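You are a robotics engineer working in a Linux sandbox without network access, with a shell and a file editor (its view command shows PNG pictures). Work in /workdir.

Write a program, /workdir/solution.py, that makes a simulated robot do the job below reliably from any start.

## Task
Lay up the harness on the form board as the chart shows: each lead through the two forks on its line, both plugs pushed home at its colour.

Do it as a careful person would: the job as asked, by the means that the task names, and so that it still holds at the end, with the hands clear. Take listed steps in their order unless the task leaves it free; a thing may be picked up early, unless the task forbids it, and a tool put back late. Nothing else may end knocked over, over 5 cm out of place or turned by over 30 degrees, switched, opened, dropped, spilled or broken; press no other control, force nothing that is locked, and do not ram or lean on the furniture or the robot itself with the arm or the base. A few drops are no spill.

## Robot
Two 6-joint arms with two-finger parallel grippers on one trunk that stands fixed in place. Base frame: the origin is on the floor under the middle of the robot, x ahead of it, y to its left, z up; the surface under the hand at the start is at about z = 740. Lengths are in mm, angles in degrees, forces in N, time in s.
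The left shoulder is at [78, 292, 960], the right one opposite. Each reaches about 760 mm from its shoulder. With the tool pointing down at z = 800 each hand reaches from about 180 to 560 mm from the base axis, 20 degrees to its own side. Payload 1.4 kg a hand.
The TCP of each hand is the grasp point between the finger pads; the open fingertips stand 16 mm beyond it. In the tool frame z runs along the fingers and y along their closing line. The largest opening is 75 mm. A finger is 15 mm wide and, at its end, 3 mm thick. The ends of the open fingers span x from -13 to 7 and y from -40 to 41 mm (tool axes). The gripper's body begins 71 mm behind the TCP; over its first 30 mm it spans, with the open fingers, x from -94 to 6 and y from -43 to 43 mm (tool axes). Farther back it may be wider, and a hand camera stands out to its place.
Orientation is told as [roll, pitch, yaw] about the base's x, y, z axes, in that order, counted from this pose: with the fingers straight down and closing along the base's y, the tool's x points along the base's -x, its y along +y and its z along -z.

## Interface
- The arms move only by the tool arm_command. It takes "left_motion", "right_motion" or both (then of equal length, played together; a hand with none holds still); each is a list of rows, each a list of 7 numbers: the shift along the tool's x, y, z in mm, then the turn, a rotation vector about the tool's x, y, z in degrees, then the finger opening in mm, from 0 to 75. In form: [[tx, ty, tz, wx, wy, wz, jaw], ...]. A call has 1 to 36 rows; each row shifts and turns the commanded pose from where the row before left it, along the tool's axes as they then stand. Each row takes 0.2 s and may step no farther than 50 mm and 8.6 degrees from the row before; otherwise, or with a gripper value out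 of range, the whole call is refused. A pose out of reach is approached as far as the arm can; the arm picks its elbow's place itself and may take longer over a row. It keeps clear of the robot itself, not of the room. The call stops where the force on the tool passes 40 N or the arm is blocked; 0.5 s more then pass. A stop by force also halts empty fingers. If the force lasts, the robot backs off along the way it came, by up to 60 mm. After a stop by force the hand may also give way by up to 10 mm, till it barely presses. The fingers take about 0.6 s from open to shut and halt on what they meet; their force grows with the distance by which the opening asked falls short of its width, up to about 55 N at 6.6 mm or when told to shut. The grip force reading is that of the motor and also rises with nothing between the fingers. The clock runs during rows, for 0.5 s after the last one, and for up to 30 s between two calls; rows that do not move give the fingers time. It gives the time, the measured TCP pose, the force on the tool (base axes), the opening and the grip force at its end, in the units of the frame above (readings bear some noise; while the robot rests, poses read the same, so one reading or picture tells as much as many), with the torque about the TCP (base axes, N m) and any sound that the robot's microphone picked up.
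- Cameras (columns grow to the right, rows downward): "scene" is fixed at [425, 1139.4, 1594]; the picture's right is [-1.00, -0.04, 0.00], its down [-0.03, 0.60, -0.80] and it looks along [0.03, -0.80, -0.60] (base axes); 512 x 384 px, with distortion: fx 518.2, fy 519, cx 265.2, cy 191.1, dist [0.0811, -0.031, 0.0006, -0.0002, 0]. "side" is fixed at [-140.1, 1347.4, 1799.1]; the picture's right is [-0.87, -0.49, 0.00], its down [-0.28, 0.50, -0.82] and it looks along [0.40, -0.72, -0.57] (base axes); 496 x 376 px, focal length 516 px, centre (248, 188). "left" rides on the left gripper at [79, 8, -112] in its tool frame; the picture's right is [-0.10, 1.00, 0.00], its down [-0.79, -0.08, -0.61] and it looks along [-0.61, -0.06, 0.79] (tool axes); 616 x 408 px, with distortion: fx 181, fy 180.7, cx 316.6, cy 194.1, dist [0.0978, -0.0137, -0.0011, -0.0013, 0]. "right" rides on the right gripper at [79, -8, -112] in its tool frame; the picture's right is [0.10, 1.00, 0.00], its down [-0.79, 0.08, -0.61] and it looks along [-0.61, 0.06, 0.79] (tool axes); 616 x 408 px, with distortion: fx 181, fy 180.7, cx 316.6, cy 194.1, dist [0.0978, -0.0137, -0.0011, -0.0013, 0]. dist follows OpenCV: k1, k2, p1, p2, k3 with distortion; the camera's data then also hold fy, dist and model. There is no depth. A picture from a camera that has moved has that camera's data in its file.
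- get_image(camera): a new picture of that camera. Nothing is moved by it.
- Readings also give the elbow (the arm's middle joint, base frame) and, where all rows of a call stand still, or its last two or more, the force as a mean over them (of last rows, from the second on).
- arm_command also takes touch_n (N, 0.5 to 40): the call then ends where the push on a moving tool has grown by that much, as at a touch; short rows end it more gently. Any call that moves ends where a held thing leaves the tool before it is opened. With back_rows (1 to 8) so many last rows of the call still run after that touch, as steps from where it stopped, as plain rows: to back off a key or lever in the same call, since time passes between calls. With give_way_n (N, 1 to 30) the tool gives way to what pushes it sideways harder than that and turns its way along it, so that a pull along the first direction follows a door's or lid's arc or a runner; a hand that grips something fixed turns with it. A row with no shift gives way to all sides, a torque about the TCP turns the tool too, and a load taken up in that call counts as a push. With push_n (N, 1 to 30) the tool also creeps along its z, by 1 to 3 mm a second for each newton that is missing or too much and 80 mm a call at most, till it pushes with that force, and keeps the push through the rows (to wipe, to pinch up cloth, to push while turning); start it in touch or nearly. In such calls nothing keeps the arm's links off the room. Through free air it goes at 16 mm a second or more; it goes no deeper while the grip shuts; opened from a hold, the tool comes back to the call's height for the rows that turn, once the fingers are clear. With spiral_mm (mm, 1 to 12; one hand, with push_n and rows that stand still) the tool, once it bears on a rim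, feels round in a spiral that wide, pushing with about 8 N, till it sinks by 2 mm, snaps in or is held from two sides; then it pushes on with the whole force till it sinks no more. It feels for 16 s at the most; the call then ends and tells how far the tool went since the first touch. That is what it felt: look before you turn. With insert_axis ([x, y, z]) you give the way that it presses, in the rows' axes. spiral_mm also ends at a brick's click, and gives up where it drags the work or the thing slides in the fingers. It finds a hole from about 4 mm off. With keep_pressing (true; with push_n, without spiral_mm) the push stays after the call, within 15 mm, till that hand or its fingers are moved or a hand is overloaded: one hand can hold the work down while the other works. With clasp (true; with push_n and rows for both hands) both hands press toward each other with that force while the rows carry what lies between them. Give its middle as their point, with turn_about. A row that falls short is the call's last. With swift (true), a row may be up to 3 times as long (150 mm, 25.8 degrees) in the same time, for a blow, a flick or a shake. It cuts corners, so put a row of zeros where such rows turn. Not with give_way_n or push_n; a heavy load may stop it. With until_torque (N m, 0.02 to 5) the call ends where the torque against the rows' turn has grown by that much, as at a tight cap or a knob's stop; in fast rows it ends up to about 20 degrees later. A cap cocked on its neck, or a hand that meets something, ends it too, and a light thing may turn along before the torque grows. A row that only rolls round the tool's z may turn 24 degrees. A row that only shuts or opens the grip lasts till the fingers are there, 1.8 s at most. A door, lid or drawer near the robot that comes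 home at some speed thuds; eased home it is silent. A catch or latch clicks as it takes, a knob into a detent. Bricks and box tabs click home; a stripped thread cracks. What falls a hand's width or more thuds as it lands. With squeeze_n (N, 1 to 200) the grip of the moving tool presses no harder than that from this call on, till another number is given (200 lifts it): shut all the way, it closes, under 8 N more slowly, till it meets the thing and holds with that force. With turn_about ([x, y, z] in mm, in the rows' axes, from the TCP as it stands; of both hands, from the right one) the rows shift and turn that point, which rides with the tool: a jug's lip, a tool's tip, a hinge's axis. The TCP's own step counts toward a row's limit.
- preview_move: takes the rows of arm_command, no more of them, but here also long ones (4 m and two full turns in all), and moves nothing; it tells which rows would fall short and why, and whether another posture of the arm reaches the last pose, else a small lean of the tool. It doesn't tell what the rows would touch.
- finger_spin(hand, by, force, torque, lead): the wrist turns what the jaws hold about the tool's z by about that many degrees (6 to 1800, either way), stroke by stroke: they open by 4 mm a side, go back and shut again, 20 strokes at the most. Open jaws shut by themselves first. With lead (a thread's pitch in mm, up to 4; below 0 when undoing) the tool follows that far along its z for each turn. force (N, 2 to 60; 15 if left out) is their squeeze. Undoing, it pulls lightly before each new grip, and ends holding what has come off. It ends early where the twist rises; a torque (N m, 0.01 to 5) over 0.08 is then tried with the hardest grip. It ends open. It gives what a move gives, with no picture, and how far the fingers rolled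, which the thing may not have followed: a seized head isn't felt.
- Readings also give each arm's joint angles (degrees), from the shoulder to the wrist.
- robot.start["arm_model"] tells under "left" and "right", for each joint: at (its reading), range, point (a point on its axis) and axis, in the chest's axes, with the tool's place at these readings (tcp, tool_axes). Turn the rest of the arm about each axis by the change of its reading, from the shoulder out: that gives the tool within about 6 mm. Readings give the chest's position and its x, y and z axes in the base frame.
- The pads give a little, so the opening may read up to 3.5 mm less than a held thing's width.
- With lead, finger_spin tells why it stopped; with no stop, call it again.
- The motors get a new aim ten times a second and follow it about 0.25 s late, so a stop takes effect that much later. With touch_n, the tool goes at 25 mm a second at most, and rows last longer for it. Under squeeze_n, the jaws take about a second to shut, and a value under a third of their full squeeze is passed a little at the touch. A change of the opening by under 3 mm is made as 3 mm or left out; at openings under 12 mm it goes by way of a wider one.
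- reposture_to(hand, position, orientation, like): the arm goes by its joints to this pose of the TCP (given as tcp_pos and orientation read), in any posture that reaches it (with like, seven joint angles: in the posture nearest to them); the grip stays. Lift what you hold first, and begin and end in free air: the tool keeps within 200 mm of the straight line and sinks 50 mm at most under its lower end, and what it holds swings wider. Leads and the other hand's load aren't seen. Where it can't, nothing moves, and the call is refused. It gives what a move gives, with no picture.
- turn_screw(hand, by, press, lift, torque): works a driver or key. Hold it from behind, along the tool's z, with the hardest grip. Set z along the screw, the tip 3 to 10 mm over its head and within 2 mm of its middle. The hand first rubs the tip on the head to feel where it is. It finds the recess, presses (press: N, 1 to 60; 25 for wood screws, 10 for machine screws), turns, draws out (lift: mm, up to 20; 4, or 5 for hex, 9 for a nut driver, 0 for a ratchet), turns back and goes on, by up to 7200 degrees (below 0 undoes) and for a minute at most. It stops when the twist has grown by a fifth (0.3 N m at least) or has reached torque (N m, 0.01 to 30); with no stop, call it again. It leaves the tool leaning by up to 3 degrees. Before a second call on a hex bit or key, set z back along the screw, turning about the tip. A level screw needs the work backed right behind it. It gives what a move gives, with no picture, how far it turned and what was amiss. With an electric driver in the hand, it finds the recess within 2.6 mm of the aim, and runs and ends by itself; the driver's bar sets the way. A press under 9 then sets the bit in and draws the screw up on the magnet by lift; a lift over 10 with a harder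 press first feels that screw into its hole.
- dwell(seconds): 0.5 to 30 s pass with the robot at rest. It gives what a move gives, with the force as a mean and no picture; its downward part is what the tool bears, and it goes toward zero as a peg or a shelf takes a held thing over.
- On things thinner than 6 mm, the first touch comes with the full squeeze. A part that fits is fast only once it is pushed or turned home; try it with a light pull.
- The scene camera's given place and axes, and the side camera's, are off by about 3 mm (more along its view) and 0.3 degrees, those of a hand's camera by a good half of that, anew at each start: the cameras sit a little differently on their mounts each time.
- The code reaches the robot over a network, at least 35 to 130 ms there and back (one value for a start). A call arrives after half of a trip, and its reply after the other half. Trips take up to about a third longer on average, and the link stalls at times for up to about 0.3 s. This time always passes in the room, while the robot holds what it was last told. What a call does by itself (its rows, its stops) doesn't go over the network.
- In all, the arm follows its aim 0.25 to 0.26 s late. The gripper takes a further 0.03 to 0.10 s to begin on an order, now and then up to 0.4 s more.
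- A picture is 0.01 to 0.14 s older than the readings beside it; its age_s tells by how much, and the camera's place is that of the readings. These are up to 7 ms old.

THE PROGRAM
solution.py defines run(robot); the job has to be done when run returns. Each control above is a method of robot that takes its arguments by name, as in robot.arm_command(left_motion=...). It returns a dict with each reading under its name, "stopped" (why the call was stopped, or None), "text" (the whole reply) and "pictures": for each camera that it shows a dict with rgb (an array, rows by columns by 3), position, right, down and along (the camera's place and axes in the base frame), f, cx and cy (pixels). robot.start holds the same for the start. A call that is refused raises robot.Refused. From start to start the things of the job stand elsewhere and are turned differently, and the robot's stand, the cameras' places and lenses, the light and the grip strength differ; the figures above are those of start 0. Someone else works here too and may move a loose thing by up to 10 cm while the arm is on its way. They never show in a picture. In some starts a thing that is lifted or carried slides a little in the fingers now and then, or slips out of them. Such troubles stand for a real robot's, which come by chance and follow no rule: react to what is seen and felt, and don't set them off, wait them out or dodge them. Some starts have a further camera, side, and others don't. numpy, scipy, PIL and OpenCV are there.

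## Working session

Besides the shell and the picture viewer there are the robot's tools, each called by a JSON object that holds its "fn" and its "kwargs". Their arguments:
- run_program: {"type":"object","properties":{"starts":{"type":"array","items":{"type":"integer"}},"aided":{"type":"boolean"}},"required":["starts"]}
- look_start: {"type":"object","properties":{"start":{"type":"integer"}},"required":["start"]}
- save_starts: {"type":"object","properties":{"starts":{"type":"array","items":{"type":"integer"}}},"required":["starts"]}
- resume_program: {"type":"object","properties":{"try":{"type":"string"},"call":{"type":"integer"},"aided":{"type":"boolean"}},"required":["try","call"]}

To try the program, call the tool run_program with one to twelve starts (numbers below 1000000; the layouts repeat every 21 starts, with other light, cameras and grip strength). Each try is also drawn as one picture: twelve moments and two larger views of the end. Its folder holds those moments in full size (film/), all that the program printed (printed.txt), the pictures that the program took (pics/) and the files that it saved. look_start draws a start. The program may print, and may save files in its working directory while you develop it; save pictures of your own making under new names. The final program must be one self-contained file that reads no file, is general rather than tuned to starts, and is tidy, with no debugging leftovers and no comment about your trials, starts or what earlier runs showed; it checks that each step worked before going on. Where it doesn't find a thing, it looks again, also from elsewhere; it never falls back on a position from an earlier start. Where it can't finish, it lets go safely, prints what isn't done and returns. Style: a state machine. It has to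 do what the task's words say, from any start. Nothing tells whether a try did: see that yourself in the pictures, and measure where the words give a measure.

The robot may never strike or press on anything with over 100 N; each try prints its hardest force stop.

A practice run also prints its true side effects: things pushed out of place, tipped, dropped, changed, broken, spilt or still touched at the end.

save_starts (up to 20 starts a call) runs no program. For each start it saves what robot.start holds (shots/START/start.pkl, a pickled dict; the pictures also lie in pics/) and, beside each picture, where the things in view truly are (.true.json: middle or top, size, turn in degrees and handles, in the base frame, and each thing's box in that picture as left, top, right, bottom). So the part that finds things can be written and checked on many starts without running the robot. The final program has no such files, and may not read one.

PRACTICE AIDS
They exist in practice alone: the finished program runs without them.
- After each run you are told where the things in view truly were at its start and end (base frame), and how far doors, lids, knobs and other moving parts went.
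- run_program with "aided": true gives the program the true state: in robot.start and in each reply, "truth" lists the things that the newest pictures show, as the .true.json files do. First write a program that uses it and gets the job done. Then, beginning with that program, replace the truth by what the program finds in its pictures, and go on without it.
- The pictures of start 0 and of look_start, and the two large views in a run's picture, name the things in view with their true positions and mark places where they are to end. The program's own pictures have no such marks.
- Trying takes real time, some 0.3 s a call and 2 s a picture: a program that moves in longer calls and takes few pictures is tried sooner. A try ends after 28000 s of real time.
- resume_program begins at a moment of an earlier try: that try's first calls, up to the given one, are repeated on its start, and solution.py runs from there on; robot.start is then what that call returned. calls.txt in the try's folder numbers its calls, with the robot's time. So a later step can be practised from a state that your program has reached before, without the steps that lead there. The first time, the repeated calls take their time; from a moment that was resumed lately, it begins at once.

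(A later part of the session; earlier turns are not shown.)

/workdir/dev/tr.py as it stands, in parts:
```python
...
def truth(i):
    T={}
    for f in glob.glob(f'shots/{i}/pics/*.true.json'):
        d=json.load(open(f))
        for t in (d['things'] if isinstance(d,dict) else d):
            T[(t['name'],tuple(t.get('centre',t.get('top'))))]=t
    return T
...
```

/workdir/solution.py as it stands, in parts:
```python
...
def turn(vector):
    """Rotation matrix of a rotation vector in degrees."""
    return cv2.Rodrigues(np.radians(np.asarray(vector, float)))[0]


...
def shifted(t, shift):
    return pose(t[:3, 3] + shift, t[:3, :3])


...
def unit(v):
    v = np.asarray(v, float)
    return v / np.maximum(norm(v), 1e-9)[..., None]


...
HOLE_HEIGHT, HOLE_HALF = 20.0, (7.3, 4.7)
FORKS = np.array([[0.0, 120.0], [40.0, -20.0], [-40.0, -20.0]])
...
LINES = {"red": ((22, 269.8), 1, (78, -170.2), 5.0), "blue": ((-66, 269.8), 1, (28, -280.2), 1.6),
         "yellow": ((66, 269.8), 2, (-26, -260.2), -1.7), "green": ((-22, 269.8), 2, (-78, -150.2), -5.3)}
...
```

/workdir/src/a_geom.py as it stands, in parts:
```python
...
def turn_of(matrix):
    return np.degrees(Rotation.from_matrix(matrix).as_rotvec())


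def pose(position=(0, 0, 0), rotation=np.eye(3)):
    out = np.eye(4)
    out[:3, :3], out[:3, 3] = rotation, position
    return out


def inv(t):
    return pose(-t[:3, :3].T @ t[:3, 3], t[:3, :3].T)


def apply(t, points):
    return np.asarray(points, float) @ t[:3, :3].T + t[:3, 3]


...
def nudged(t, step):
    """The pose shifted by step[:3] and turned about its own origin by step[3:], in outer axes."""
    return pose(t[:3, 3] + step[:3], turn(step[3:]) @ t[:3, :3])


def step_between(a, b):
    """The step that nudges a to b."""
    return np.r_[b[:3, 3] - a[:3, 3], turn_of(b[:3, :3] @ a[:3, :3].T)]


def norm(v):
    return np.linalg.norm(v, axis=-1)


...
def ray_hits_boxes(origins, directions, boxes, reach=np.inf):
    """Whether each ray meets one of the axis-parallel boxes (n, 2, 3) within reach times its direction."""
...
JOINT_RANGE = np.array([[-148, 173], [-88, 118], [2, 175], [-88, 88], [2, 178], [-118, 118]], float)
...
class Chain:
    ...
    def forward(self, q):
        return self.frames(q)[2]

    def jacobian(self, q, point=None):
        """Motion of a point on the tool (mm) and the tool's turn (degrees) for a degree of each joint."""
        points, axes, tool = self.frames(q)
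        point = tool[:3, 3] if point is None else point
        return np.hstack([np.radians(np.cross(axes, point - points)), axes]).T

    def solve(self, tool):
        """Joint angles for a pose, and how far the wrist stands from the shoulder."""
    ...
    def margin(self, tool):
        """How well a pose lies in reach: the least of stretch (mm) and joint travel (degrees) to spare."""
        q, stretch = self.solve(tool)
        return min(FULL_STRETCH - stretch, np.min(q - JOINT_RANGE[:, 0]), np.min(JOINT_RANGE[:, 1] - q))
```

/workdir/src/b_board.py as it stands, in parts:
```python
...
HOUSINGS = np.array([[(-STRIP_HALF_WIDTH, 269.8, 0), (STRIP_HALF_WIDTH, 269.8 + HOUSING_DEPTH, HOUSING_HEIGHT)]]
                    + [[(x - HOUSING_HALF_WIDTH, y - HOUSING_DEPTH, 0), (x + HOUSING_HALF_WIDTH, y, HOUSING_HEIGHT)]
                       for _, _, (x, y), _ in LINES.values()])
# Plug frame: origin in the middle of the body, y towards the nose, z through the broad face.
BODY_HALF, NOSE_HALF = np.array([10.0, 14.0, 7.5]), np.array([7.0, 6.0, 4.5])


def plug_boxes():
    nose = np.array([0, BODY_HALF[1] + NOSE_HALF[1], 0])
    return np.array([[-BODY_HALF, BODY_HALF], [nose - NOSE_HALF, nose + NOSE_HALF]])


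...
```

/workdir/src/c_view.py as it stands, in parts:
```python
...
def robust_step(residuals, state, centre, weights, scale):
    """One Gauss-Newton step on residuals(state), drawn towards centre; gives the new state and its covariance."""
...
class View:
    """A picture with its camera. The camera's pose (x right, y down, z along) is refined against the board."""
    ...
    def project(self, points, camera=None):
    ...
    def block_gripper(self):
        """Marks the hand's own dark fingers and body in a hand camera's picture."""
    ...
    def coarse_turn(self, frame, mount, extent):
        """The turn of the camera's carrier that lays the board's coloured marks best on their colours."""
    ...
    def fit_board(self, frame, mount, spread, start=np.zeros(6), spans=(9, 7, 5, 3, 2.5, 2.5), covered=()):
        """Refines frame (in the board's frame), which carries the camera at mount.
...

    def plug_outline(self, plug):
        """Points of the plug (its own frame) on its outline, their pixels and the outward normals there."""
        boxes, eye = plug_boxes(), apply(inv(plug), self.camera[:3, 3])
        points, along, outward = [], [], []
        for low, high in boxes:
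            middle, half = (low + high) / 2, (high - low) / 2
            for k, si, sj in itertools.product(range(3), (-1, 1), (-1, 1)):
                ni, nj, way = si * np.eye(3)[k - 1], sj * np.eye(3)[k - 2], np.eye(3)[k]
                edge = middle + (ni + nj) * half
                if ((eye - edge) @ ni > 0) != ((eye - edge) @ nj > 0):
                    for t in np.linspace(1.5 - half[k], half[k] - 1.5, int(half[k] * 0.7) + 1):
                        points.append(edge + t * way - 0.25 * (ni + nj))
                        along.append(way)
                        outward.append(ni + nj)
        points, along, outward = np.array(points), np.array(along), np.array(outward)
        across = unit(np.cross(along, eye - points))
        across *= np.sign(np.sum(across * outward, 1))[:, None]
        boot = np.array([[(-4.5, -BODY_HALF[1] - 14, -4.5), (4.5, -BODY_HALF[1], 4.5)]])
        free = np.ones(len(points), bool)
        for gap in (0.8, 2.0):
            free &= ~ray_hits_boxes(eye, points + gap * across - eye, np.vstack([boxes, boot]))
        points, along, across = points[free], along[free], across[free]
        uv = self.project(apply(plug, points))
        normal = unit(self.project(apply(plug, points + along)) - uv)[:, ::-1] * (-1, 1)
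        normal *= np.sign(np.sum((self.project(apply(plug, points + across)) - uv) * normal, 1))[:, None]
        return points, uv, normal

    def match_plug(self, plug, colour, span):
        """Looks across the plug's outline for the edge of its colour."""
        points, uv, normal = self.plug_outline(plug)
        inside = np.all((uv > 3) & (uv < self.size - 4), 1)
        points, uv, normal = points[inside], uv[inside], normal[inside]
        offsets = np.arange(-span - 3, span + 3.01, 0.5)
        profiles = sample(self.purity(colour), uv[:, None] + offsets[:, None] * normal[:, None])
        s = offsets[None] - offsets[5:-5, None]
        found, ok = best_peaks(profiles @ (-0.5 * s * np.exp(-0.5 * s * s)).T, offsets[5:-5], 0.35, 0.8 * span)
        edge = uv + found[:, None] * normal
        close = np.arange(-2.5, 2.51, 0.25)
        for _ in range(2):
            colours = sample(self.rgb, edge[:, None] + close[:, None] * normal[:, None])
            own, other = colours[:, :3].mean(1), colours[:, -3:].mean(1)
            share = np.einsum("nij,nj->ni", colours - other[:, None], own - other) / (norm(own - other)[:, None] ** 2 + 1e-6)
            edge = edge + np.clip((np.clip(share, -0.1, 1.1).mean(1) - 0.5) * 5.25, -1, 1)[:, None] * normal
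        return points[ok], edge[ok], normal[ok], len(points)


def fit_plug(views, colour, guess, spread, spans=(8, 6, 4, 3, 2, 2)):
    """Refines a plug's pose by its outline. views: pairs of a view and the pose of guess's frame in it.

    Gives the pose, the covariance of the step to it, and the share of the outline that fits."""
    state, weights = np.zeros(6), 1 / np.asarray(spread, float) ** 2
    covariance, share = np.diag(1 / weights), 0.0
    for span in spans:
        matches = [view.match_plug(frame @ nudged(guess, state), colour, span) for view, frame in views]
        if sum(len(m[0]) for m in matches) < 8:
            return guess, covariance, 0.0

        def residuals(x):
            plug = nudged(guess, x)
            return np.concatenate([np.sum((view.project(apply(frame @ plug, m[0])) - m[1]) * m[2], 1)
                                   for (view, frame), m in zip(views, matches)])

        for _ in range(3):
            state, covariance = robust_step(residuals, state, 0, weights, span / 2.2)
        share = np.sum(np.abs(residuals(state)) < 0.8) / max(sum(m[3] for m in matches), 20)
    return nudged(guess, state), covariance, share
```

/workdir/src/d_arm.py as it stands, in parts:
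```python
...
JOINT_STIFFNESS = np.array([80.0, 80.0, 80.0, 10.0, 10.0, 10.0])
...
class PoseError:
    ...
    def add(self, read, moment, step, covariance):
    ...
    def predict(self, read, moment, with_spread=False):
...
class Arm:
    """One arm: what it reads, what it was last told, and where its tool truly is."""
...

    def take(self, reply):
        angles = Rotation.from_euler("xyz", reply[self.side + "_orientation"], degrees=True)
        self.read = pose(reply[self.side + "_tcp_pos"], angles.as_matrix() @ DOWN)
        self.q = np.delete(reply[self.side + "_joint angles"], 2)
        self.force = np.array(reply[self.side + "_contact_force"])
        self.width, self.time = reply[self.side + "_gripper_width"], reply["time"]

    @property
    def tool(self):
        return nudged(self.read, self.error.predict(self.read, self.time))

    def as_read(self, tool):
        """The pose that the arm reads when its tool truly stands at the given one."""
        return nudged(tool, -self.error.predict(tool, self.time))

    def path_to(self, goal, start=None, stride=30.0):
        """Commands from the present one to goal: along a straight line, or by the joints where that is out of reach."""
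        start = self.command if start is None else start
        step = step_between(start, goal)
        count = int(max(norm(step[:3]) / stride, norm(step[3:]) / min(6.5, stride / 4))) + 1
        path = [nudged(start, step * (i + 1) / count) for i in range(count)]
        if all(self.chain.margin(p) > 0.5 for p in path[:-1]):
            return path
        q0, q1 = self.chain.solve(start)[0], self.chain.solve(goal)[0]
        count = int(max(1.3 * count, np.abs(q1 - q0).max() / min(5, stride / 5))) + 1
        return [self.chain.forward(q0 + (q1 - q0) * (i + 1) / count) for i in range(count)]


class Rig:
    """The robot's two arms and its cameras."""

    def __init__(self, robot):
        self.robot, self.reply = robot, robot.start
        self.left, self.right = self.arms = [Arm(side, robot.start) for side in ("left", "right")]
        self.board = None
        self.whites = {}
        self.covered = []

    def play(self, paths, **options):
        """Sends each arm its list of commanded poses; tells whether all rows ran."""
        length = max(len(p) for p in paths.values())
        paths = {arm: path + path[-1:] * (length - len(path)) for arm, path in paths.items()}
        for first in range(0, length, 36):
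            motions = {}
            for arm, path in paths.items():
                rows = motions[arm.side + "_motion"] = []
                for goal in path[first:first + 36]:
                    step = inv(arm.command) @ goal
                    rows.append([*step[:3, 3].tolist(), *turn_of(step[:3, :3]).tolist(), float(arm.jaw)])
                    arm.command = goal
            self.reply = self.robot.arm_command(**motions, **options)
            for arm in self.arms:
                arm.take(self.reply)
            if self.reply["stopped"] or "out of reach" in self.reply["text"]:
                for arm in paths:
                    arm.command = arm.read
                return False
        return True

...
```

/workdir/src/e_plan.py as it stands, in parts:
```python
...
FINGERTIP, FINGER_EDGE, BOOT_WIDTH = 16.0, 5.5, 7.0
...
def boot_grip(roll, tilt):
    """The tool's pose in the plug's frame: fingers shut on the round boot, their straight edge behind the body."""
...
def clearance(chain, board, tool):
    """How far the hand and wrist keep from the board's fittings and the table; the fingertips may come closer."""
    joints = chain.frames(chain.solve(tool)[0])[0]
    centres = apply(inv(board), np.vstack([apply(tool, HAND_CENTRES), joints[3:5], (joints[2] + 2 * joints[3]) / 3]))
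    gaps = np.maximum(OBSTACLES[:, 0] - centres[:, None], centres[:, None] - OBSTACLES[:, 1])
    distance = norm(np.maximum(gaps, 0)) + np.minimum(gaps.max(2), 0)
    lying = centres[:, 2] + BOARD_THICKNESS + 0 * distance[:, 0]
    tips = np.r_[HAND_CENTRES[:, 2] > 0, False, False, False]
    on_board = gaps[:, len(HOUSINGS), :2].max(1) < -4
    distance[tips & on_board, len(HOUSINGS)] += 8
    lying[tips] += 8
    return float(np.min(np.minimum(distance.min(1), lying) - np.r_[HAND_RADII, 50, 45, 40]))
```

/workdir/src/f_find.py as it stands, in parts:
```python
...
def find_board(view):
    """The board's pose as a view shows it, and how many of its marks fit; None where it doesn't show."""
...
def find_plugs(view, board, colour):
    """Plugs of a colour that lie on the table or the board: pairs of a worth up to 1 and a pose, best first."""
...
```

```bash
cd /workdir && python3 - <<'E'
import re
s=open('src/c_view.py').read()
s=s.replace('''    def plug_outline(self, plug):
        """Points of the plug (its own frame) on its outline, their pixels and the outward normals there."""''','''    def plug_outline(self, plug, board):
        """Points of the plug (its own frame) on its visible outline, their pixels and the outward normals there."""''')
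s=s.replace('''        points, along, across = points[free], along[free], across[free]
''','''        on_board = apply(inv(board) @ plug, points)
        free &= ~ray_hits_boxes(on_board, apply(inv(board), self.camera[:3, 3]) - on_board, HOUSINGS + [[-1.5], [1.5]], 1)
        points, along, across = points[free], along[free], across[free]
''')
s=s.replace('''    def match_plug(self, plug, colour, span):''','''    def match_plug(self, plug, board, colour, span):''').replace('self.plug_outline(plug)','self.plug_outline(plug, board)')
i=s.index('\ndef fit_plug(')
s=s[:i]+'''    def fit_plug(self, board, colour, guess, spread, pivot=np.zeros(3), spans=(8, 6, 4, 3, 2, 2)):
        """Refines a plug's pose by its outline, within spread along and about its own axes through pivot.

        Gives the pose and the share of the outline that fits."""
        def moved(x):
            return guess @ nudged(pose(pivot), x) @ pose(-pivot)

        state, weights, share = np.zeros(6), 1 / np.asarray(spread, float) ** 2, 0.0
        for span in spans:
            points, found, normal, shown = self.match_plug(moved(state), board, colour, span)
            if len(points) < 8:
                return guess, 0.0

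            def residuals(x):
                return np.sum((self.project(apply(moved(x), points)) - found) * normal, 1)

            for _ in range(3):
                state, _ = robust_step(residuals, state, 0, weights, span / 2.2)
            share = np.sum(np.abs(residuals(state)) < 0.8) / max(shown, 20)
        return moved(state), share


'''
s=s.replace("len(points)\n\n    def fit_plug","len(points)\n\n    def fit_plug")
open('src/c_view.py','w').write(s)

s=open('src/b_board.py').read()
s=s.replace('''def plug_boxes():''','''BOOT = np.array([0, -BODY_HALF[1] - 4, 0])
NOSE_TIP = np.array([0, BODY_HALF[1] + 2 * NOSE_HALF[1], 0])
NOSE_LENGTH = 2 * NOSE_HALF[1]
# From the middle of one plug's body to the other's.
LEAD_LENGTH = {"red": 486.0, "green": 466.0, "blue": 611.0, "yellow": 591.0}


def plug_boxes():''').replace("np.array([7.0, 6.0, 4.5])\n\n\nBOOT","np.array([7.0, 6.0, 4.5])\nBOOT")
open('src/b_board.py','w').write(s)

s=open('src/d_arm.py').read()
i=s.index('    def path_to(')
s=s[:i]+'''    @property
    def aim(self):
        """The commanded joint angles."""
        return self.chain.solve(self.command)[0]

    def path(self, start, goal, count):
        """Commands from start to goal: along a straight line, or by the joints where that is out of reach."""
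        step, shares = step_between(start, goal), np.arange(1, count + 1) / count
        q0, q1 = self.chain.solve(start)[0], self.chain.solve(goal)[0]
        path = [nudged(start, step * share) for share in shares]
        angles = np.array([q0] + [self.chain.solve(p)[0] for p in path])
        if np.abs(np.diff(angles, axis=0)).max() < 25 and all(self.chain.margin(p) > 0.5 for p in path):
            return path
        return [self.chain.forward(np.clip(q0 + (q1 - q0) * share, *(JOINT_RANGE + [1, -1]).T)) for share in shares]

    def yield_to(self, force, point):
        """How far the soft joints give (degrees) when a point of the tool presses with a force."""
        lever = self.chain.jacobian(self.q, apply(self.read, point))[:3] / np.radians(1) / 1000
        return np.degrees(lever.T @ force / JOINT_STIFFNESS)

    def joint_step(self, step, point):
        """The change of the joints that moves a point of the tool by a small step, the turn counting for less."""
        weights = np.array([1, 1, 1, 0.6, 0.6, 0.6])
        jac = self.chain.jacobian(self.q, apply(self.read, point)) * weights[:, None]
        return np.linalg.solve(jac.T @ jac + np.diag([0.02, 0.3, 0.05, 0.02, 0.02, 0.02]), jac.T @ (weights * step))


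class Rig:
    """The robot's two arms and its cameras."""

    def __init__(self, robot):
        self.robot, self.reply = robot, robot.start
        self.left, self.right = self.arms = [Arm(side, robot.start) for side in ("left", "right")]
        self.board = None
        self.whites = {}

    def play(self, paths, **options):
        """Sends each arm its list of commanded poses; tells whether all rows ran."""
        length = max(len(p) for p in paths.values())
        stages = [{arm: arm.command for arm in paths}]
        for i in range(length):
            before = stages[-1]
            steps = {arm: step_between(before[arm], path[min(i, len(path) - 1)]) for arm, path in paths.items()}
            count = int(max(max(norm(s[:3]) / 48, norm(s[3:]) / 8.4) for s in steps.values())) + 1
            stages += [{arm: nudged(before[arm], steps[arm] * (k + 1) / count) for arm in paths} for k in range(count)]
        for first in range(1, len(stages), 36):
            motions = {}
            for arm in paths:
                rows = motions[arm.side + "_motion"] = []
                for stage in stages[first:first + 36]:
                    step = inv(arm.command) @ stage[arm]
                    rows.append([*step[:3, 3].tolist(), *turn_of(step[:3, :3]).tolist(), float(arm.jaw)])
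                    arm.command = stage[arm]
            self.reply = self.robot.arm_command(**motions, **options)
            for arm in self.arms:
                arm.take(self.reply)
            if self.reply["stopped"] or "commanded pose is now" in self.reply["text"]:
                for arm in paths:
                    arm.command = arm.read
                return False
        return True

    def move(self, *stages, stride=30.0, keep_lag=False):
        """Takes the tools through stages, each a true pose for one arm or both.

        With keep_lag, the commands stay as far ahead of the joints as they are now."""
        paths = {arm: [arm.command] for stage in stages for arm in stage}
        for stage in stages:
            goals = {arm: paths[arm][-1] for arm in paths}
            for arm, tool in stage.items():
                goals[arm] = arm.as_read(tool)
                if keep_lag:
                    goals[arm] = arm.chain.forward(arm.chain.solve(goals[arm])[0] + arm.aim - arm.chain.solve(arm.read)[0])
            steps = [step_between(paths[arm][-1], goals[arm]) for arm in paths]
            count = int(max(max(norm(s[:3]), 4.5 * norm(s[3:])) for s in steps) / stride) + 1
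            for arm in paths:
                paths[arm] += arm.path(paths[arm][-1], goals[arm], count)
        return self.play({arm: path[1:] + path[-1:] for arm, path in paths.items()})

    def set_joints(self, arm, angles, rows=2, rest=1):
        start = arm.aim
        rows = max(rows, int(np.abs(angles - start).max() / 3) + 1)
        return self.play({arm: [arm.chain.forward(start + (angles - start) * min(1, (i + 1) / rows))
                                for i in range(rows + rest)]})

    def set_jaws(self, openings, rows=4):
        for arm, opening in openings.items():
            arm.jaw = opening
        return self.play({arm: [arm.command] * rows for arm in openings})

    def settle(self, arm, tool, point=np.zeros(3), tolerance=1.0, tries=3):
        """Works off, in small steps, what a point of the tool lags behind its goal through friction and sag."""
        goal = arm.as_read(tool)
        for _ in range(tries):
            error = np.r_[apply(goal, point) - apply(arm.read, point), step_between(arm.read, goal)[3:]]
            if norm(error[:3]) < tolerance and norm(error[3:]) < 1.2:
                break
            if not self.set_joints(arm, arm.aim + arm.joint_step(0.9 * error, point)):
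                break

    def look(self, arm):
        """A picture from a hand, its camera placed by the board where that shows."""
        view = View(self.robot.get_image(camera=arm.side)["pictures"][arm.side], self.whites.get(arm.side))
        view.block_gripper()
        read = arm.read = view.camera @ inv(arm.mount)
        step, spread = arm.error.predict(read, arm.time, True)
        frame = inv(self.board) @ nudged(read, step)
        spread = 2 * spread + [1, 1, 1, 0.3, 0.3, 0.3]
        start = np.zeros(6)
        if spread[3:].max() > 2.5:
            start[3:] = view.coarse_turn(frame, arm.mount, min(8, 1.5 * spread[3:].max()))
        state, covariance, fitting, shown = view.fit_board(frame, arm.mount, spread, start)
        view.placed = fitting >= 25 and fitting > 0.5 * shown
        view.counts = fitting, shown
        if view.placed:
            tool = self.board @ nudged(frame, state)
            arm.error.add(read, arm.time, step_between(read, tool), covariance)
            view.tool = tool
        else:
            view.tool = nudged(read, step)
        view.camera = view.tool @ arm.mount
        return view


'''
open('src/d_arm.py','w').write(s)
E
grep -n "out of reach" -r runs/*/printed.txt | head -3 | cut -c1-400; python3 - <<'E'
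import pickle,glob
seen=set()
for f in glob.glob('/workdir/runs/*/log.pkl'):
    for e in pickle.load(open(f,'rb')):
        r=e[2] if isinstance(e,tuple) and len(e)==3 and isinstance(e[2],dict) else None
        if r and 'text' in r:
            for l in r['text'].split('\n'):
                if ('reach' in l or 'commanded' in l) and l[:25] not in seen: seen.add(l[:25]); print(f[-20:],l[:330])
E
```

```text
s/011_start0/log.pkl stopped in row 5 (left hand): the arm was blocked; the commanded pose is now the measured one
s/005_start0/log.pkl stopped in row 4 (left hand): the force on the tool passed its limit at 40 N (the readings are from after the stop); the commanded pose is now the measured one
s/013_start0/log.pkl stopped in row 3 (right hand): the force on the tool passed its limit at 44 N (the readings are from after the stop); the commanded pose is now the measured one
```

```bash
cd /workdir && python3 - <<'E'
s=open('src/d_arm.py').read()
s=s.replace('''if self.reply["stopped"] or "commanded pose is now" in self.reply["text"]:''','''if self.reply["stopped"] or "out of reach" in self.reply["text"]:''')
open('src/d_arm.py','w').write(s)
s=open('src/e_plan.py').read()
s=s.replace(" + 0 * distance[:, 0]","")
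s+='''

def room(arm, board, tool):
    """How comfortably an arm stands at a pose: below 0 where it can't reach or would touch something."""
    reach = arm.chain.margin(arm.as_read(tool)) - 3
    return reach if reach < 0 else min(reach, 4 * (clearance(arm.chain, board, tool) - 1.5))


def plan_grip(arm, board, plug, stops=()):
    """The easiest grip on a lying plug that also serves at the stops (plug poses): its cost and the grip, or None."""
    best = None
    rolls, tilts = (range(-35, 36, 5), (0, 10, -10)) if stops else (range(-60, 61, 5), range(-30, 31, 10))
    for cost, roll, tilt in sorted((abs(r) + 1.5 * abs(t), r, t) for r in rolls for t in tilts):
        if best and cost >= best[0]:
            break
        grip, least = boot_grip(roll, tilt), np.inf
        for place in (plug, shifted(plug, 50 * Z), *stops):
            least = min(least, room(arm, board, place @ grip))
            if least < 0:
                break
        cost += 0.8 * max(0, 18 - least)
        if least >= 0 and (not best or cost < best[0]):
            best = cost, grip
    return best


def facing(position, way):
    """A level plug's pose with its nose pointing that way."""
    return pose(position, turn(np.degrees(np.arctan2(-way[0], way[1])) * Z))


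def socket_poses(colour):
    """Poses (board frame) of a lead's two plugs when they are home."""
    a, _, b, _ = LINES[colour]
    return (facing([a[0], a[1] - BODY_HALF[1], HOLE_HEIGHT], Y), facing([b[0], b[1] + BODY_HALF[1], HOLE_HEIGHT], -Y))


def laying_poses(colour):
    """Poses (board frame) of a lead's plugs that let it sag into both its forks."""
    first, second = (np.r_[FORKS[i], 0] for i in (0, LINES[colour][1]))
    inward = 4 * np.sign(second[0]) * X
    way = unit(second - first - 2 * inward)
    a = first + inward - 95 * way
    return facing(a + 42 * Z, -way), facing(a + (LEAD_LENGTH[colour] - 10) * way + 52 * Z, way)


'''
open('src/e_plan.py','w').write(s)
E
cat > src/g_job.py <<'E'
# ---------------------------------------------------------------- handling one plug

LOOSE, HELD, HOME = "loose", "held", "home"
CARRY_HEIGHT = 125.0
LYING_SPREAD, HELD_SPREAD = (5, 5, 0.3, 0.7, 0.7, 8), (0.7, 1.0, 0.7, 5, 2.5, 3)


class End:
    """One end of a lead with the hand that works it."""

    def __init__(self, rig, colour, index):
        self.rig, self.colour, self.index, self.arm = rig, colour, index, rig.arms[index]
        self.socket = rig.board @ socket_poses(colour)[index]
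        self.laying = rig.board @ laying_poses(colour)[index]
        self.stops = (self.socket, self.before_socket(15), self.laying)
        self.state, self.lying, self.hold, self.final = LOOSE, None, None, False

    def before_socket(self, gap, offset=(0, 0)):
        return self.socket @ pose([offset[0], -NOSE_LENGTH - gap, offset[1]])

    def tool_for(self, plug):
        return plug @ inv(self.hold)

    @property
    def plug(self):
        return self.socket if self.state == HOME else self.arm.tool @ self.hold if self.state == HELD else self.lying

    def raised(self, tool, height):
        """The tool's pose, lifted to at least that height over the board."""
        return shifted(tool, max(0, self.rig.board[2, 3] + height - tool[2, 3]) * Z)

    def travel(self, tool):
        """Brings the empty hand over the fittings to a pose."""
        self.rig.move({self.arm: self.raised(self.arm.tool, 100)}, {self.arm: self.raised(tool, 100)}, {self.arm: tool})

    def sight(self, reach):
        """Finds the lying plug anew, within reach of where it was; tells whether it is there."""
        view, board = self.rig.look(self.arm), self.rig.board
        plug, share = view.fit_plug(board, self.colour, self.lying, LYING_SPREAD)
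        if share < 0.7:
            guesses = [p for _, p in find_plugs(view, board, self.colour) if norm(p[:3, 3] - self.lying[:3, 3]) < reach]
            fits = [view.fit_plug(board, self.colour, p, LYING_SPREAD) for p in guesses[:4]]
            plug, share = max(fits + [(plug, share)], key=lambda f: f[1])
        trace("sight", self, view, plug, share)
        if share > 0.5:
            self.lying = plug
        return share > 0.5

    def pick(self, grip):
        """Takes the plug by its boot; tells whether the hand holds it. Breaks off if the plug has moved."""
        rig, arm, planned = self.rig, self.arm, self.lying
        slant = abs(grip[0, 2])
        upward = np.sign(grip[2, 1]) * Y

        def tool(back, out, opening):
            """Short of the plug by back, drawn out along the fingers, the lower fingertip kept off the table."""
            spare = (opening - BOOT_WIDTH) / 2 * min(1, 1.5 * slant)
            drawn = self.lying @ pose([0, -back, 0]) @ grip @ pose(spare * upward)
            return shifted(drawn, -out * (drawn[:3, 2] * [1, 1, 0]))

        arm.jaw = 18
        self.travel(shifted(tool(5, 10, 18), 75 * Z))
        for height in (22, None):
            if not self.sight(150):
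                self.lying = None
                return False
            change = step_between(planned, self.lying)
            if norm(change[:3]) > 12 or abs(change[5]) > 10:
                return False
            if height:
                rig.move({arm: shifted(tool(5, 10, 18), height * Z)}, stride=20)
        rig.settle(arm, shifted(tool(5, 10, 18), 20 * Z), tolerance=1.5, tries=2)
        rig.move({arm: shifted(tool(5, 10, 18), 2 * Z)}, {arm: shifted(tool(5, 0, 18), 1 * Z)}, stride=7, keep_lag=True)
        rig.settle(arm, tool(5, 0, 18), tolerance=1.3)
        rig.set_jaws({arm: 13}, 1)
        for _ in range(4):
            rig.move({arm: tool(-3, 0, 13)}, stride=3, keep_lag=True)
            view = rig.look(arm)
            self.lying, share = view.fit_plug(rig.board, self.colour, self.lying, LYING_SPREAD)
            short = apply(inv(self.lying), view.tool[:3, 3]) - apply(inv(self.lying), tool(0, 0, 13)[:3, 3])
            trace("butt", self, view, self.lying, share, short)
            if short[1] > -1.3 and short[2] < 2:
                break
        arm.jaw = 0
        rig.move({arm: shifted(tool(-1, 0, BOOT_WIDTH), -1.5 * Z)}, stride=2, keep_lag=True)
        rig.set_jaws({arm: 0}, 3)
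        view = rig.look(arm)
        plug, share = view.fit_plug(rig.board, self.colour, self.lying, (5, 5, 0.7, 2, 2, 6))
        self.hold, self.lying = inv(view.tool) @ plug, plug
        trace("shut", self, view, plug, share)
        if share > 0.5 and self.grip_is_sound():
            self.state = HELD
            return True
        self.let_go()
        return False

    def grip_is_sound(self):
        boot = apply(self.hold, BOOT)
        return 5 < self.arm.width < 9 and -3 < boot[0] < 7 and abs(boot[1]) < 5 and boot[2] < FINGERTIP - 0.5

    def check_hold(self):
        """Measures anew how the plug sits in the fingers; tells whether it is still held."""
        view = self.rig.look(self.arm)
        guess = view.tool @ self.hold
        plug, share = view.fit_plug(self.rig.board, self.colour, guess, HELD_SPREAD, BOOT)
        if share < 0.7:
            again = view.fit_plug(self.rig.board, self.colour, guess, (2, 4, 4, 12, 6, 6), BOOT, (14, 11, 8, 6, 4, 3, 2, 2))
            if again[1] > share + 0.1:
                plug, share = again
        trace("hold", self, view, plug, share)
        if share > 0.4:
            self.hold = inv(view.tool) @ plug
        return share > 0.4 and self.arm.width > 3.5

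    def let_go(self):
        """Opens the fingers a little and draws them up and away from the plug."""
        self.rig.set_jaws({self.arm: 16})
        tool = self.arm.tool
        clear = shifted(tool, -12 * tool[:3, 2] - 3 * tool[:3, 0] + 6 * Z)
        self.rig.move({self.arm: clear}, {self.arm: shifted(clear, 45 * Z)}, stride=12)

    def nose_place(self):
        """Where the nose's tip stands from the middle of the socket's mouth, in the socket's axes."""
        return apply(inv(self.socket) @ self.plug, NOSE_TIP) - BODY_HALF[1] * Y

    def insert(self, offset):
        """Feeds the nose into the socket's mouth and, if it enters, pushes the plug home; tells whether it is."""
        rig, arm, way = self.rig, self.arm, self.socket[:3, 1]
        rig.move({arm: self.tool_for(self.before_socket(7, offset))}, stride=6, keep_lag=True)
        for _ in range(6):
            rig.settle(arm, self.tool_for(self.before_socket(4.5, offset)), apply(self.hold, NOSE_TIP), 0.5, 2)
            if not self.check_hold():
                return False
            if norm(self.nose_place()[::2] - offset) < 1.1:
                break
        nose, start, gap = apply(self.hold, NOSE_TIP), arm.aim, -self.nose_place()[1]
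        ahead = arm.joint_step(np.r_[way, 0, 0, 0], nose)
        rig.set_joints(arm, start + (gap + 1) * ahead, 3)
        depth = 2.0
        for force, least in ((3, 1.0), (9, 3.5), (22, 5), (27, 5), (32, 5)):
            pushed = rig.set_joints(arm, start + (gap + depth + 2) * ahead + arm.yield_to(force * way, nose), 4, 2)
            held = self.check_hold()
            depth = self.nose_place()[1]
            trace("push", self, force, self.nose_place())
            if depth > 10.3 or depth < least or not held or not pushed:
                break
        rig.set_joints(arm, start + (gap + depth) * ahead, 4)
        if depth > 10.3:
            return True
        rig.set_joints(arm, start - 3 * ahead - arm.yield_to(3 * way, nose), 3)
        rig.set_joints(arm, start - 3 * ahead)
        return False


E
cat > dev/trace.py <<'E'
import pickle,time
np.set_printoptions(precision=1,suppress=True,linewidth=200)
SPY=None
class Spy:
    def __init__(s,robot):
        global SPY; SPY=s
        s.robot=robot; s.start=robot.start; s.Refused=robot.Refused; s.log=[]; s.truth=robot.start.get('truth'); s.n=0; s.t0=time.time(); s.ev=[]; s.pic=None
    def __getattr__(s,name):
        f=getattr(s.robot,name)
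        def g(**kw):
            r=f(**kw); s.n+=1
            if r.get('truth'): s.truth=r['truth']
            s.log.append((name,kw,{k:v for k,v in r.items() if k!='pictures'}))
            if name!='get_image' and name!='preview_move':
                ex=[l for l in r['text'].split('\n') if l.split(':')[0] not in r and 'joints allow' not in l]
                if r['stopped'] or ex or 'sound' in r: print('   #',s.n,r['stopped'],ex,r.get('sound'))
            return r
        return g
    def dump(s): pickle.dump(s.log,open('log.pkl','wb')); pickle.dump(s.ev,open('ev.pkl','wb')); print('real',round(time.time()-s.t0))
    def plug(s,col,near):
        if not s.truth: return None
        T=s.truth['things'] if isinstance(s.truth,dict) else s.truth
        T=[t for t in T if t['name']==col+' plug']
        return min(T,key=lambda t:norm(np.array(t['centre'])-near)) if T else None
def tplug(t):
    R=turn(t['yaw']*Z); return pose(np.array(t['centre'])+[0,0,.5]-2*R[:,1],R)
def trace(tag,e,*a):
    name=e.colour[0]+'AB'[e.index] if hasattr(e,'index') else ''
    if a and isinstance(a[0],View):
        v,p,s=a[:3]; t=SPY.plug(e.colour,p[:3,3]); H=inv(v.tool)@p
        SPY.ev.append((SPY.n,tag,e.colour,e.index,v.camera,v.tool,p,s,t,e.rig.board))
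        d=''
        if t: d=f"err {apply(p,[0,2,0])-t['centre']} y{(np.degrees(np.arctan2(-p[0,1],p[1,1]))-t['yaw']+180)%360-180:.0f} p{np.degrees(np.arccos(p[2,1]))-t['tilt']:.0f}"
        print(SPY.n,tag,name,v.counts,f'{s:.2f}','boot',apply(H,BOOT),turn_of(H[:3,:3]@np.array([[0,1,0],[1,0,0],[0,0,-1.]])),'w',e.arm.width,d,*a[3:])
    else: print(SPY.n,tag,name,*a,e.arm.force if tag=='push' else '')
E
cat > dev/mk.sh <<'E'
#!/bin/bash
cd /workdir; cat src/[a-z]*.py dev/trace.py "$@" > solution.py; python3 -m py_compile solution.py
E
cat > dev/e9.py <<'E'
def run(robot):
    robot=Spy(robot); rig=Rig(robot)
    Bs=[find_board(View(robot.start['pictures'][c])) for c in ('scene','side')]
    rig.board=pose([530,50*round(np.mean([b[0][1,3] for b in Bs if b])/50),752])
    T=robot.truth['things'] if isinstance(robot.truth,dict) else robot.truth
    try:
      for a in rig.arms: rig.look(a)
      for col in ('red','green'):
        ends=[End(rig,col,i) for i in (0,1)]
        P=sorted([tplug(t) for t in T if t['name']==col+' plug'],key=lambda p:-p[1,3])
        for e,p in zip(ends,P): e.lying=p
        for e in ends[::-1]:
            for k in range(3):
                c,G=plan_grip(e.arm,rig.board,e.lying,e.stops); print('grip',c,turn_of(G[:3,:3]@np.array([[0,1,0],[1,0,0],[0,0,-1.]])))
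                if e.pick(G): break
        A,B=ends
        def both(f): return {e.arm:e.tool_for(f(e)) for e in ends}
        rig.move(both(lambda e:shifted(e.plug,30*Z)),both(lambda e:shifted(e.plug,140*Z)),both(lambda e:shifted(e.laying,85*Z)),stride=20)
        for e in ends: e.check_hold(); rig.settle(e.arm,e.tool_for(shifted(e.laying,85*Z)),tolerance=2,tries=2)
        robot.get_image(camera='scene')
        rig.move(both(lambda e:e.laying),stride=10,keep_lag=True)
        robot.get_image(camera='scene'); robot.get_image(camera='side')
        b=rig.board[:3,3]; fk=b+np.r_[FORKS[LINES[col][1]],0]; way=unit((B.socket[:3,3]-fk)*[1,1,0])
        rest=LEAD_LENGTH[col]-norm((A.socket[:3,3]-b)[:2]-FORKS[0])-146-15
        rig.move({A.arm:A.tool_for(shifted(A.before_socket(15),22*Z)),B.arm:B.tool_for(facing(fk+rest*way+52*Z,way))},{A.arm:A.tool_for(A.before_socket(15))},stride=10)
        robot.get_image(camera='scene')
        for e in ends:
            if e is B:
                rig.move({B.arm:B.tool_for(shifted(B.before_socket(15),32*Z))},{B.arm:B.tool_for(B.before_socket(15))},stride=8); robot.get_image(camera='scene'); rig.look(A.arm)
            e.check_hold()
            for off in ((0,0),(0,2),(0,-2),(0,0)):
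                if e.insert(np.array(off)): break
            e.let_go(); e.state=HOME; print(robot.plug(col,e.socket[:3,3]))
            if e is A: e.travel(pose(b+[-20,120,170],A.arm.tool[:3,:3])); rig.look(A.arm)
        robot.get_image(camera='scene'); robot.get_image(camera='side'); rig.look(A.arm)
    finally: robot.dump()
E
dev/mk.sh dev/e9.py
```

```text
(no output)
```

{"fn": "run_program", "kwargs": {"starts": [0], "aided": true}}

```text
start 0: the program ran to its end; ended at 332 s after 316 calls; force stops 0; side effects: none; picture: runs/014_start0/film.png
truly, at the start (base frame, mm): red lead middle [383.0, 181.0, 743.0]; red plug middle [416.0, 424.0, 747.0], turned -8.0 degrees; red plug middle [350.0, -61.0, 747.0], turned 172.0 degrees; blue lead middle [689.0, -54.0, 743.0]; blue plug middle [744.0, 248.0, 747.0], turned -9.0 degrees; blue plug middle [648.0, -358.0, 747.0], turned 170.0 degrees; yellow lead middle [694.0, 65.0, 743.0]; yellow plug middle [698.0, 355.0, 747.0], turned -10.0 degrees; yellow plug middle [715.0, -224.0, 747.0], turned 167.0 degrees; green lead middle [379.0, -75.0, 743.0]; green plug middle [396.0, 160.0, 747.0], turned -4.0 degrees; green plug middle [361.0, -309.0, 747.0], turned 176.0 degrees
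truly, at the end (base frame, mm): red lead middle [538.0, 98.0, 758.0]; red plug middle [551.0, 303.0, 772.0], turned -2.0 degrees; red plug middle [623.0, -93.0, 759.0], turned -166.0 degrees; blue lead middle [689.0, -54.0, 743.0]; blue plug middle [744.0, 248.0, 747.0], turned -9.0 degrees; yellow lead middle [694.0, 65.0, 743.0]; yellow plug middle [698.0, 355.0, 747.0], turned -10.0 degrees; yellow plug middle [715.0, -224.0, 747.0], turned 167.0 degrees; green lead middle [493.0, 54.0, 757.0]; green plug middle [503.0, 278.0, 759.0], turned 16.0 degrees; green plug middle [397.0, -137.0, 750.0], turned 149.0 degrees; lay-up chart middle [885.0, 141.0, 830.0], turned -98.0 degrees
3 -0.8] y1 p1
247 hold gA (155, 164) 0.90 boot [ 4.   2.4 10.5] [-4.2  1.8 -0.1] w 6.1 err [0.2 0.2 0.2] y1 p1
250 hold gA (155, 164) 0.93 boot [ 4.   2.4 10.3] [-4.   1.3 -0.1] w 6.1 err [ 0.6 -0.3 -0.7] y1 p3
253 hold gA (155, 164) 0.90 boot [ 4.2  2.5 10.3] [-3.9  1.  -0.2] w 6.1 err [ 0.1  0.3 -0.1] y0 p4
256 hold gA (153, 160) 0.91 boot [ 4.2  2.5 10.3] [-3.4  1.7 -0.4] w 6.1 err [0.4 0.1 0.1] y0 p3
256 push gA 3 [-0.7  0.3 -3.8] [ 0.3 -5.1 -0.4]
263 hold gA (157, 164) 0.85 boot [ 4.3  2.5 10.3] [-4.   1.2 -0.3] w 6.1 err [0.5 0.2 0. ] y0 p3
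266 hold gA (158, 165) 0.90 boot [ 4.2  2.5 10.2] [-3.8  0.9 -0.4] w 6.1 err [-0.1 -0.   0.1] y0 p4
269 hold gA (156, 163) 0.88 boot [ 4.3  2.6 10.3] [-4.1  0.3 -0.5] w 6.1 err [ 0.1  0.2 -0.7] y0 p3
272 hold gA (156, 163) 0.88 boot [ 4.4  2.5 10.3] [-3.9  0.7 -0.4] w 6.1 err [ 0.1  0.3 -0.6] y1 p0
275 hold gA (155, 164) 0.89 boot [ 4.3  2.6 10.3] [-4.  -0.2 -0.5] w 6.1 err [ 0.3  0.4 -0.7] y0 p2
278 hold gA (155, 163) 0.91 boot [ 4.3  2.5 10.4] [-4.  -0.2 -0.4] w 6.1 err [ 0.2  0.2 -0.6] y0 p1
281 hold gA (155, 164) 0.89 boot [ 4.2  2.5 10.3] [-3.9 -0.2 -0.6] w 6.1 err [ 0.6  0.6 -0.3] y1 p0
281 push gA 3 [-0.4  1.8  0.1] [ 0.4 -2.1  0.6]
283 hold gA (156, 163) 0.89 boot [ 4.1  2.5 10.2] [-3.9 -0.9 -0.7] w 6.1 err [-0.2 -0.1 -0.6] y1 p-0
283 push gA 9 [-0.2  2.1 -0.4] [ 0.9 -7.9  0.4]
{'name': 'green plug', 'centre': [502.0, 278.0, 760.0], 'size': [20.0, 15.0, 48.0], 'yaw': 17.0, 'tilt': 89, 'foot_top_z': [752.0, 767.0]}
294 hold gB (126, 149) 0.78 boot [ 1.7 -0.5 10.1] [ 2.9 -4.5  1.2] w 6.8 err [ 0.4 -0.5 -1.2] y-1 p2
297 hold gB (127, 151) 0.80 boot [ 1.6 -0.5 10.3] [ 2.6 -1.7  0.8] w 6.8 err [-0.1  0.1 -0.7] y-1 p-1
299 hold gB (126, 151) 0.84 boot [ 1.6 -0.5 10.6] [ 3.  -1.6  0.9] w 6.8 err [-0.1  0.1 -1.1] y-1 p-1
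301 hold gB (128, 151) 0.84 boot [ 1.6 -0.5 10.9] [ 3.1 -1.3  0.9] w 6.8 err [-0.1  0.3 -1.4] y-1 p-2
303 hold gB (128, 152) 0.83 boot [ 1.5 -0.4 11.2] [ 3.2 -1.2  0.8] w 6.8 err [-0.1  0.3 -1.6] y-1 p-2
305 hold gB (129, 152) 0.83 boot [ 1.5 -0.4 11.4] [ 3.2 -0.7  0.8] w 6.8 err [-0.1  0.4 -1.6] y-1 p-2
307 hold gB (128, 151) 0.83 boot [ 1.5 -0.4 11.5] [ 3.3 -0.6  0.8] w 6.8 err [-0.1  0.4 -0.7] y-1 p-2
310 hold gB (144, 168) 0.67 boot [ 1.6 -0.5 12. ] [3.3 2.7 0.7] w 6.8 err [ 0.4  0.  -0.9] y-1 p-12
310 push gB 3 [ 7.9 22.4 35.6] [-0.7 -0.3 -0.7]
{'name': 'green plug', 'centre': [397.0, -137.0, 750.0], 'size': [20.0, 15.0, 48.0], 'yaw': 149.0, 'tilt': 79, 'foot_top_z': [738.0, 761.0]}
real 659
```

```bash
cd /workdir; D=$(ls -d runs/* | tail -1); head -48 $D/printed.txt | cut -c1-150
```

```text
grip 30.55858876831703 [ 0. 30.  0.]
4 sight rB (182, 200) 0.93 boot [ 9.4 41.1 89.9] [-29.5   0.1  -1.1] w 18.1 err [ 0.  -0.3  0.4] y0 p-0
6 sight rB (168, 197) 0.85 boot [ 9.9 14.1 40.5] [-30.1   1.3   0.4] w 18.1 err [-0.1 -0.3  0.2] y-0 p-0
13 butt rB (154, 209) 0.83 boot [ 5.5  2.4 13.5] [-30.9   2.    2.1] w 13.2 err [-0.   0.4  0. ] y-2 p-1 [ 0.9 -3.5  1.2]
15 butt rB (156, 196) 0.83 boot [ 0.6  1.6 14.3] [-30.5   1.    0.6] w 13.2 err [-0.7  0.2 -0.1] y-2 p-1 [1.7 1.1 1.4]
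18 shut rB (156, 195) 0.85 boot [ 0.5 -0.2 14.8] [-31.2   0.7   0.8] w 7.0 err [ 0.2 -0.  -1. ] y-1 p-3
grip 7.715157436456946 [0. 0. 0.]
20 sight rA (262, 274) 0.86 boot [ 2.2 -2.9 89.5] [ 1.  -0.3  0.5] w 18.4 err [-0.4 -0.2  0.5] y-0 p0
22 sight rA (237, 273) 0.93 boot [ 2.4 -1.7 35.7] [-1.1 -0.  -0.7] w 18.4 err [-0.  -0.3  0.6] y1 p-0
31 butt rA (200, 252) 0.67 boot [2.3 1.5 9.7] [ 0.6 -0.5  1.3] w 13.3 err [-0.9  0.1  0.7] y0 p-0 [-1.6 -0.9  0.1]
34 shut rA (206, 260) 0.93 boot [2.8 1.8 9.4] [0.5 2.6 0.9] w 6.8 err [-0.  -0.1  0.5] y-0 p-3
36 hold rA (200, 235) 0.81 boot [2.2 1.7 9.7] [ 2.1 -1.2  0.9] w 6.8 err [ 0.3 -0.6 -0.6] y-0 p5
39 hold rB (195, 198) 0.96 boot [ 0.9  0.1 15.1] [-30.8   2.    0.2] w 7.0 err [ 0.3  0.8 -1.4] y-1 p1
48 hold rA (164, 170) 0.81 boot [2.3 1.7 9.9] [ 2.4 -1.   0.8] w 6.8 err [-0.1  0.1 -0.8] y0 p-1
52 hold rA (151, 156) 0.87 boot [ 2.6  1.5 10.2] [3.4 3.1 1. ] w 6.8 err [-0.6  0.  -0.1] y-0 p-5
55 hold rA (151, 155) 0.82 boot [ 2.8  1.4 10.3] [4.1 4.6 0.9] w 6.8 err [ 0.2  0.  -0.2] y-0 p-9
55 push rA 3 [0.4 2.1 1.2] [ 0.  -3.4  0.4]
57 hold rA (155, 159) 0.92 boot [ 3.8  1.6 10.4] [3.4 6.  0.9] w 6.8 err [-0.2  0.8  0.5] y-0 p-11
57 push rA 9 [-0.   6.8  2.7] [-0.1 -7.9  1.3]
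59 hold rA (89, 166) 0.90 boot [ 4.2  1.6 10.4] [2.8 6.9 1. ] w 6.8 err [-0.1  5.4  0.6] y-1 p-12
59 push rA 22 [ 0.1 12.3  3.1] [ -0.3 -19.8   0.4]
{'name': 'red plug', 'centre': [551.0, 303.0, 772.0], 'size': [20.0, 15.0, 48.0], 'yaw': -2.0, 'tilt': 89, 'foot_top_z': [764.0, 780.0]}
68 hold rB (115, 128) 0.90 boot [ 1.1  0.  15.4] [-30.8   3.8   0.7] w 7.0 err [ 0.9  0.  -1. ] y-2 p2
72 hold rB (107, 114) 0.84 boot [ 0.7  0.3 15.7] [-29.2   2.7  -0.3] w 6.9 err [ 1.5  1.2 -2.8] y-1 p1
75 hold rB (115, 123) 0.75 boot [ 1.1  0.1 15.8] [-29.5   5.9   0.2] w 6.9 err [ 0.8  0.9 -1.8] y-1 p-1
78 hold rB (109, 121) 0.81 boot [ 1.1  0.  15.9] [-29.8   5.9   0.6] w 6.9 err [ 1.5  1.1 -1.8] y-2 p2
81 hold rB (108, 119) 0.82 boot [ 1.   0.1 16.2] [-30.3   6.7   0.5] w 6.9 err [ 1.   1.  -1.4] y-2 p2
81 push rB 3 [-0.6 -1.1  3.1] [ 2.3  5.4 -0.8]
88 hold rB (112, 123) 0.74 boot [ 0.7 -0.  15.9] [-30.3   5.    0.5] w 6.9 err [ 0.9  1.4 -2.1] y-2 p5
91 hold rB (113, 123) 0.81 boot [ 1.1  0.  15.8] [-29.7   5.    0.3] w 6.9 err [ 1.2  0.9 -2.1] y-1 p4
94 hold rB (112, 126) 0.74 boot [ 1.4  0.  15.7] [-30.2   6.3   0.7] w 6.9 err [ 0.8  0.6 -1.1] y-2 p2
97 hold rB (112, 123) 0.79 boot [ 1.6  0.  15.3] [-30.7   7.3   0.9] w 6.9 err [ 0.2  0.4 -0.5] y-2 p3
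100 hold rB (106, 112) 0.86 boot [ 1.1  0.2 15.5] [-30.5   3.4  -0.1] w 6.9 err [ 0.7  0.5 -2.1] y-1 p7
103 hold rB (108, 120) 0.81 boot [ 1.1  0.3 15.7] [-31.    5.2  -0.1] w 6.9 err [ 0.8  0.4 -2.2] y-1 p1
106 hold rB (110, 122) 0.78 boot [ 1.3  0.2 15.7] [-30.3   5.6   0.1] w 6.9 err [ 1.2  0.7 -1.7] y-2 p1
106 push rB 3 [ 0.1 -0.8  4.9] [-1.1  2.5 -0.1]
113 hold rB (106, 113) 0.84 boot [ 1.   0.1 16. ] [-31.    5.1   0.5] w 6.9 err [ 1.6  1.4 -1.7] y-1 p3
116 hold rB (104, 111) 0.81 boot [ 0.7  0.2 16. ] [-30.6   1.8  -0. ] w 6.9 err [ 2.   1.7 -3.1] y0 p6
119 hold rB (106, 118) 0.81 boot [ 0.8  0.1 15.9] [-30.    4.4   0.2] w 6.8 err [ 1.2  1.2 -2.5] y-1 p-0
122 hold rB (107, 117) 0.90 boot [ 1.3  0.1 15.7] [-31.5   5.5   0.4] w 6.8 err [ 1.   0.2 -1.6] y-1 p1
125 hold rB (108, 115) 0.91 boot [ 1.5  0.  15.7] [-31.9   6.9   0.7] w 6.8 err [ 1.1  0.7 -0.9] y-2 p1
128 hold rB (104, 110) 0.87 boot [ 1.7 -0.  15.6] [-33.7   9.6   1. ] w 6.8 err [1.  0.  0.2] y-3 p-1
131 hold rB (105, 110) 0.79 boot [ 1.2 -0.  15.7] [-33.    7.1   1.1] w 6.8 err [ 0.4  0.8 -0.7] y-2 p3
131 push rB 3 [ 1.  -1.  -5.4] [ 0.5  3.6 -0.2]
138 hold rB (103, 113) 0.82 boot [ 0.8  0.  16. ] [-31.5   5.5   0.6] w 6.8 err [ 1.1  1.3 -2.3] y-2 p5
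141 hold rB (100, 110) 0.90 boot [ 1.  -0.  16.4] [-31.6   5.4   1. ] w 6.8 err [ 1.1  1.1 -1.9] y-2 p6
141 push rB 3 [-0.2  0.7 -0.3] [ 2.5  5.2 -0.6]
{'name': 'red plug', 'centre': [620.0, -92.0, 759.0], 'size': [20.0, 15.0, 48.0], 'yaw': -169.0, 'tilt': 90, 'foot_top_z': [752.0, 767.0]}
```

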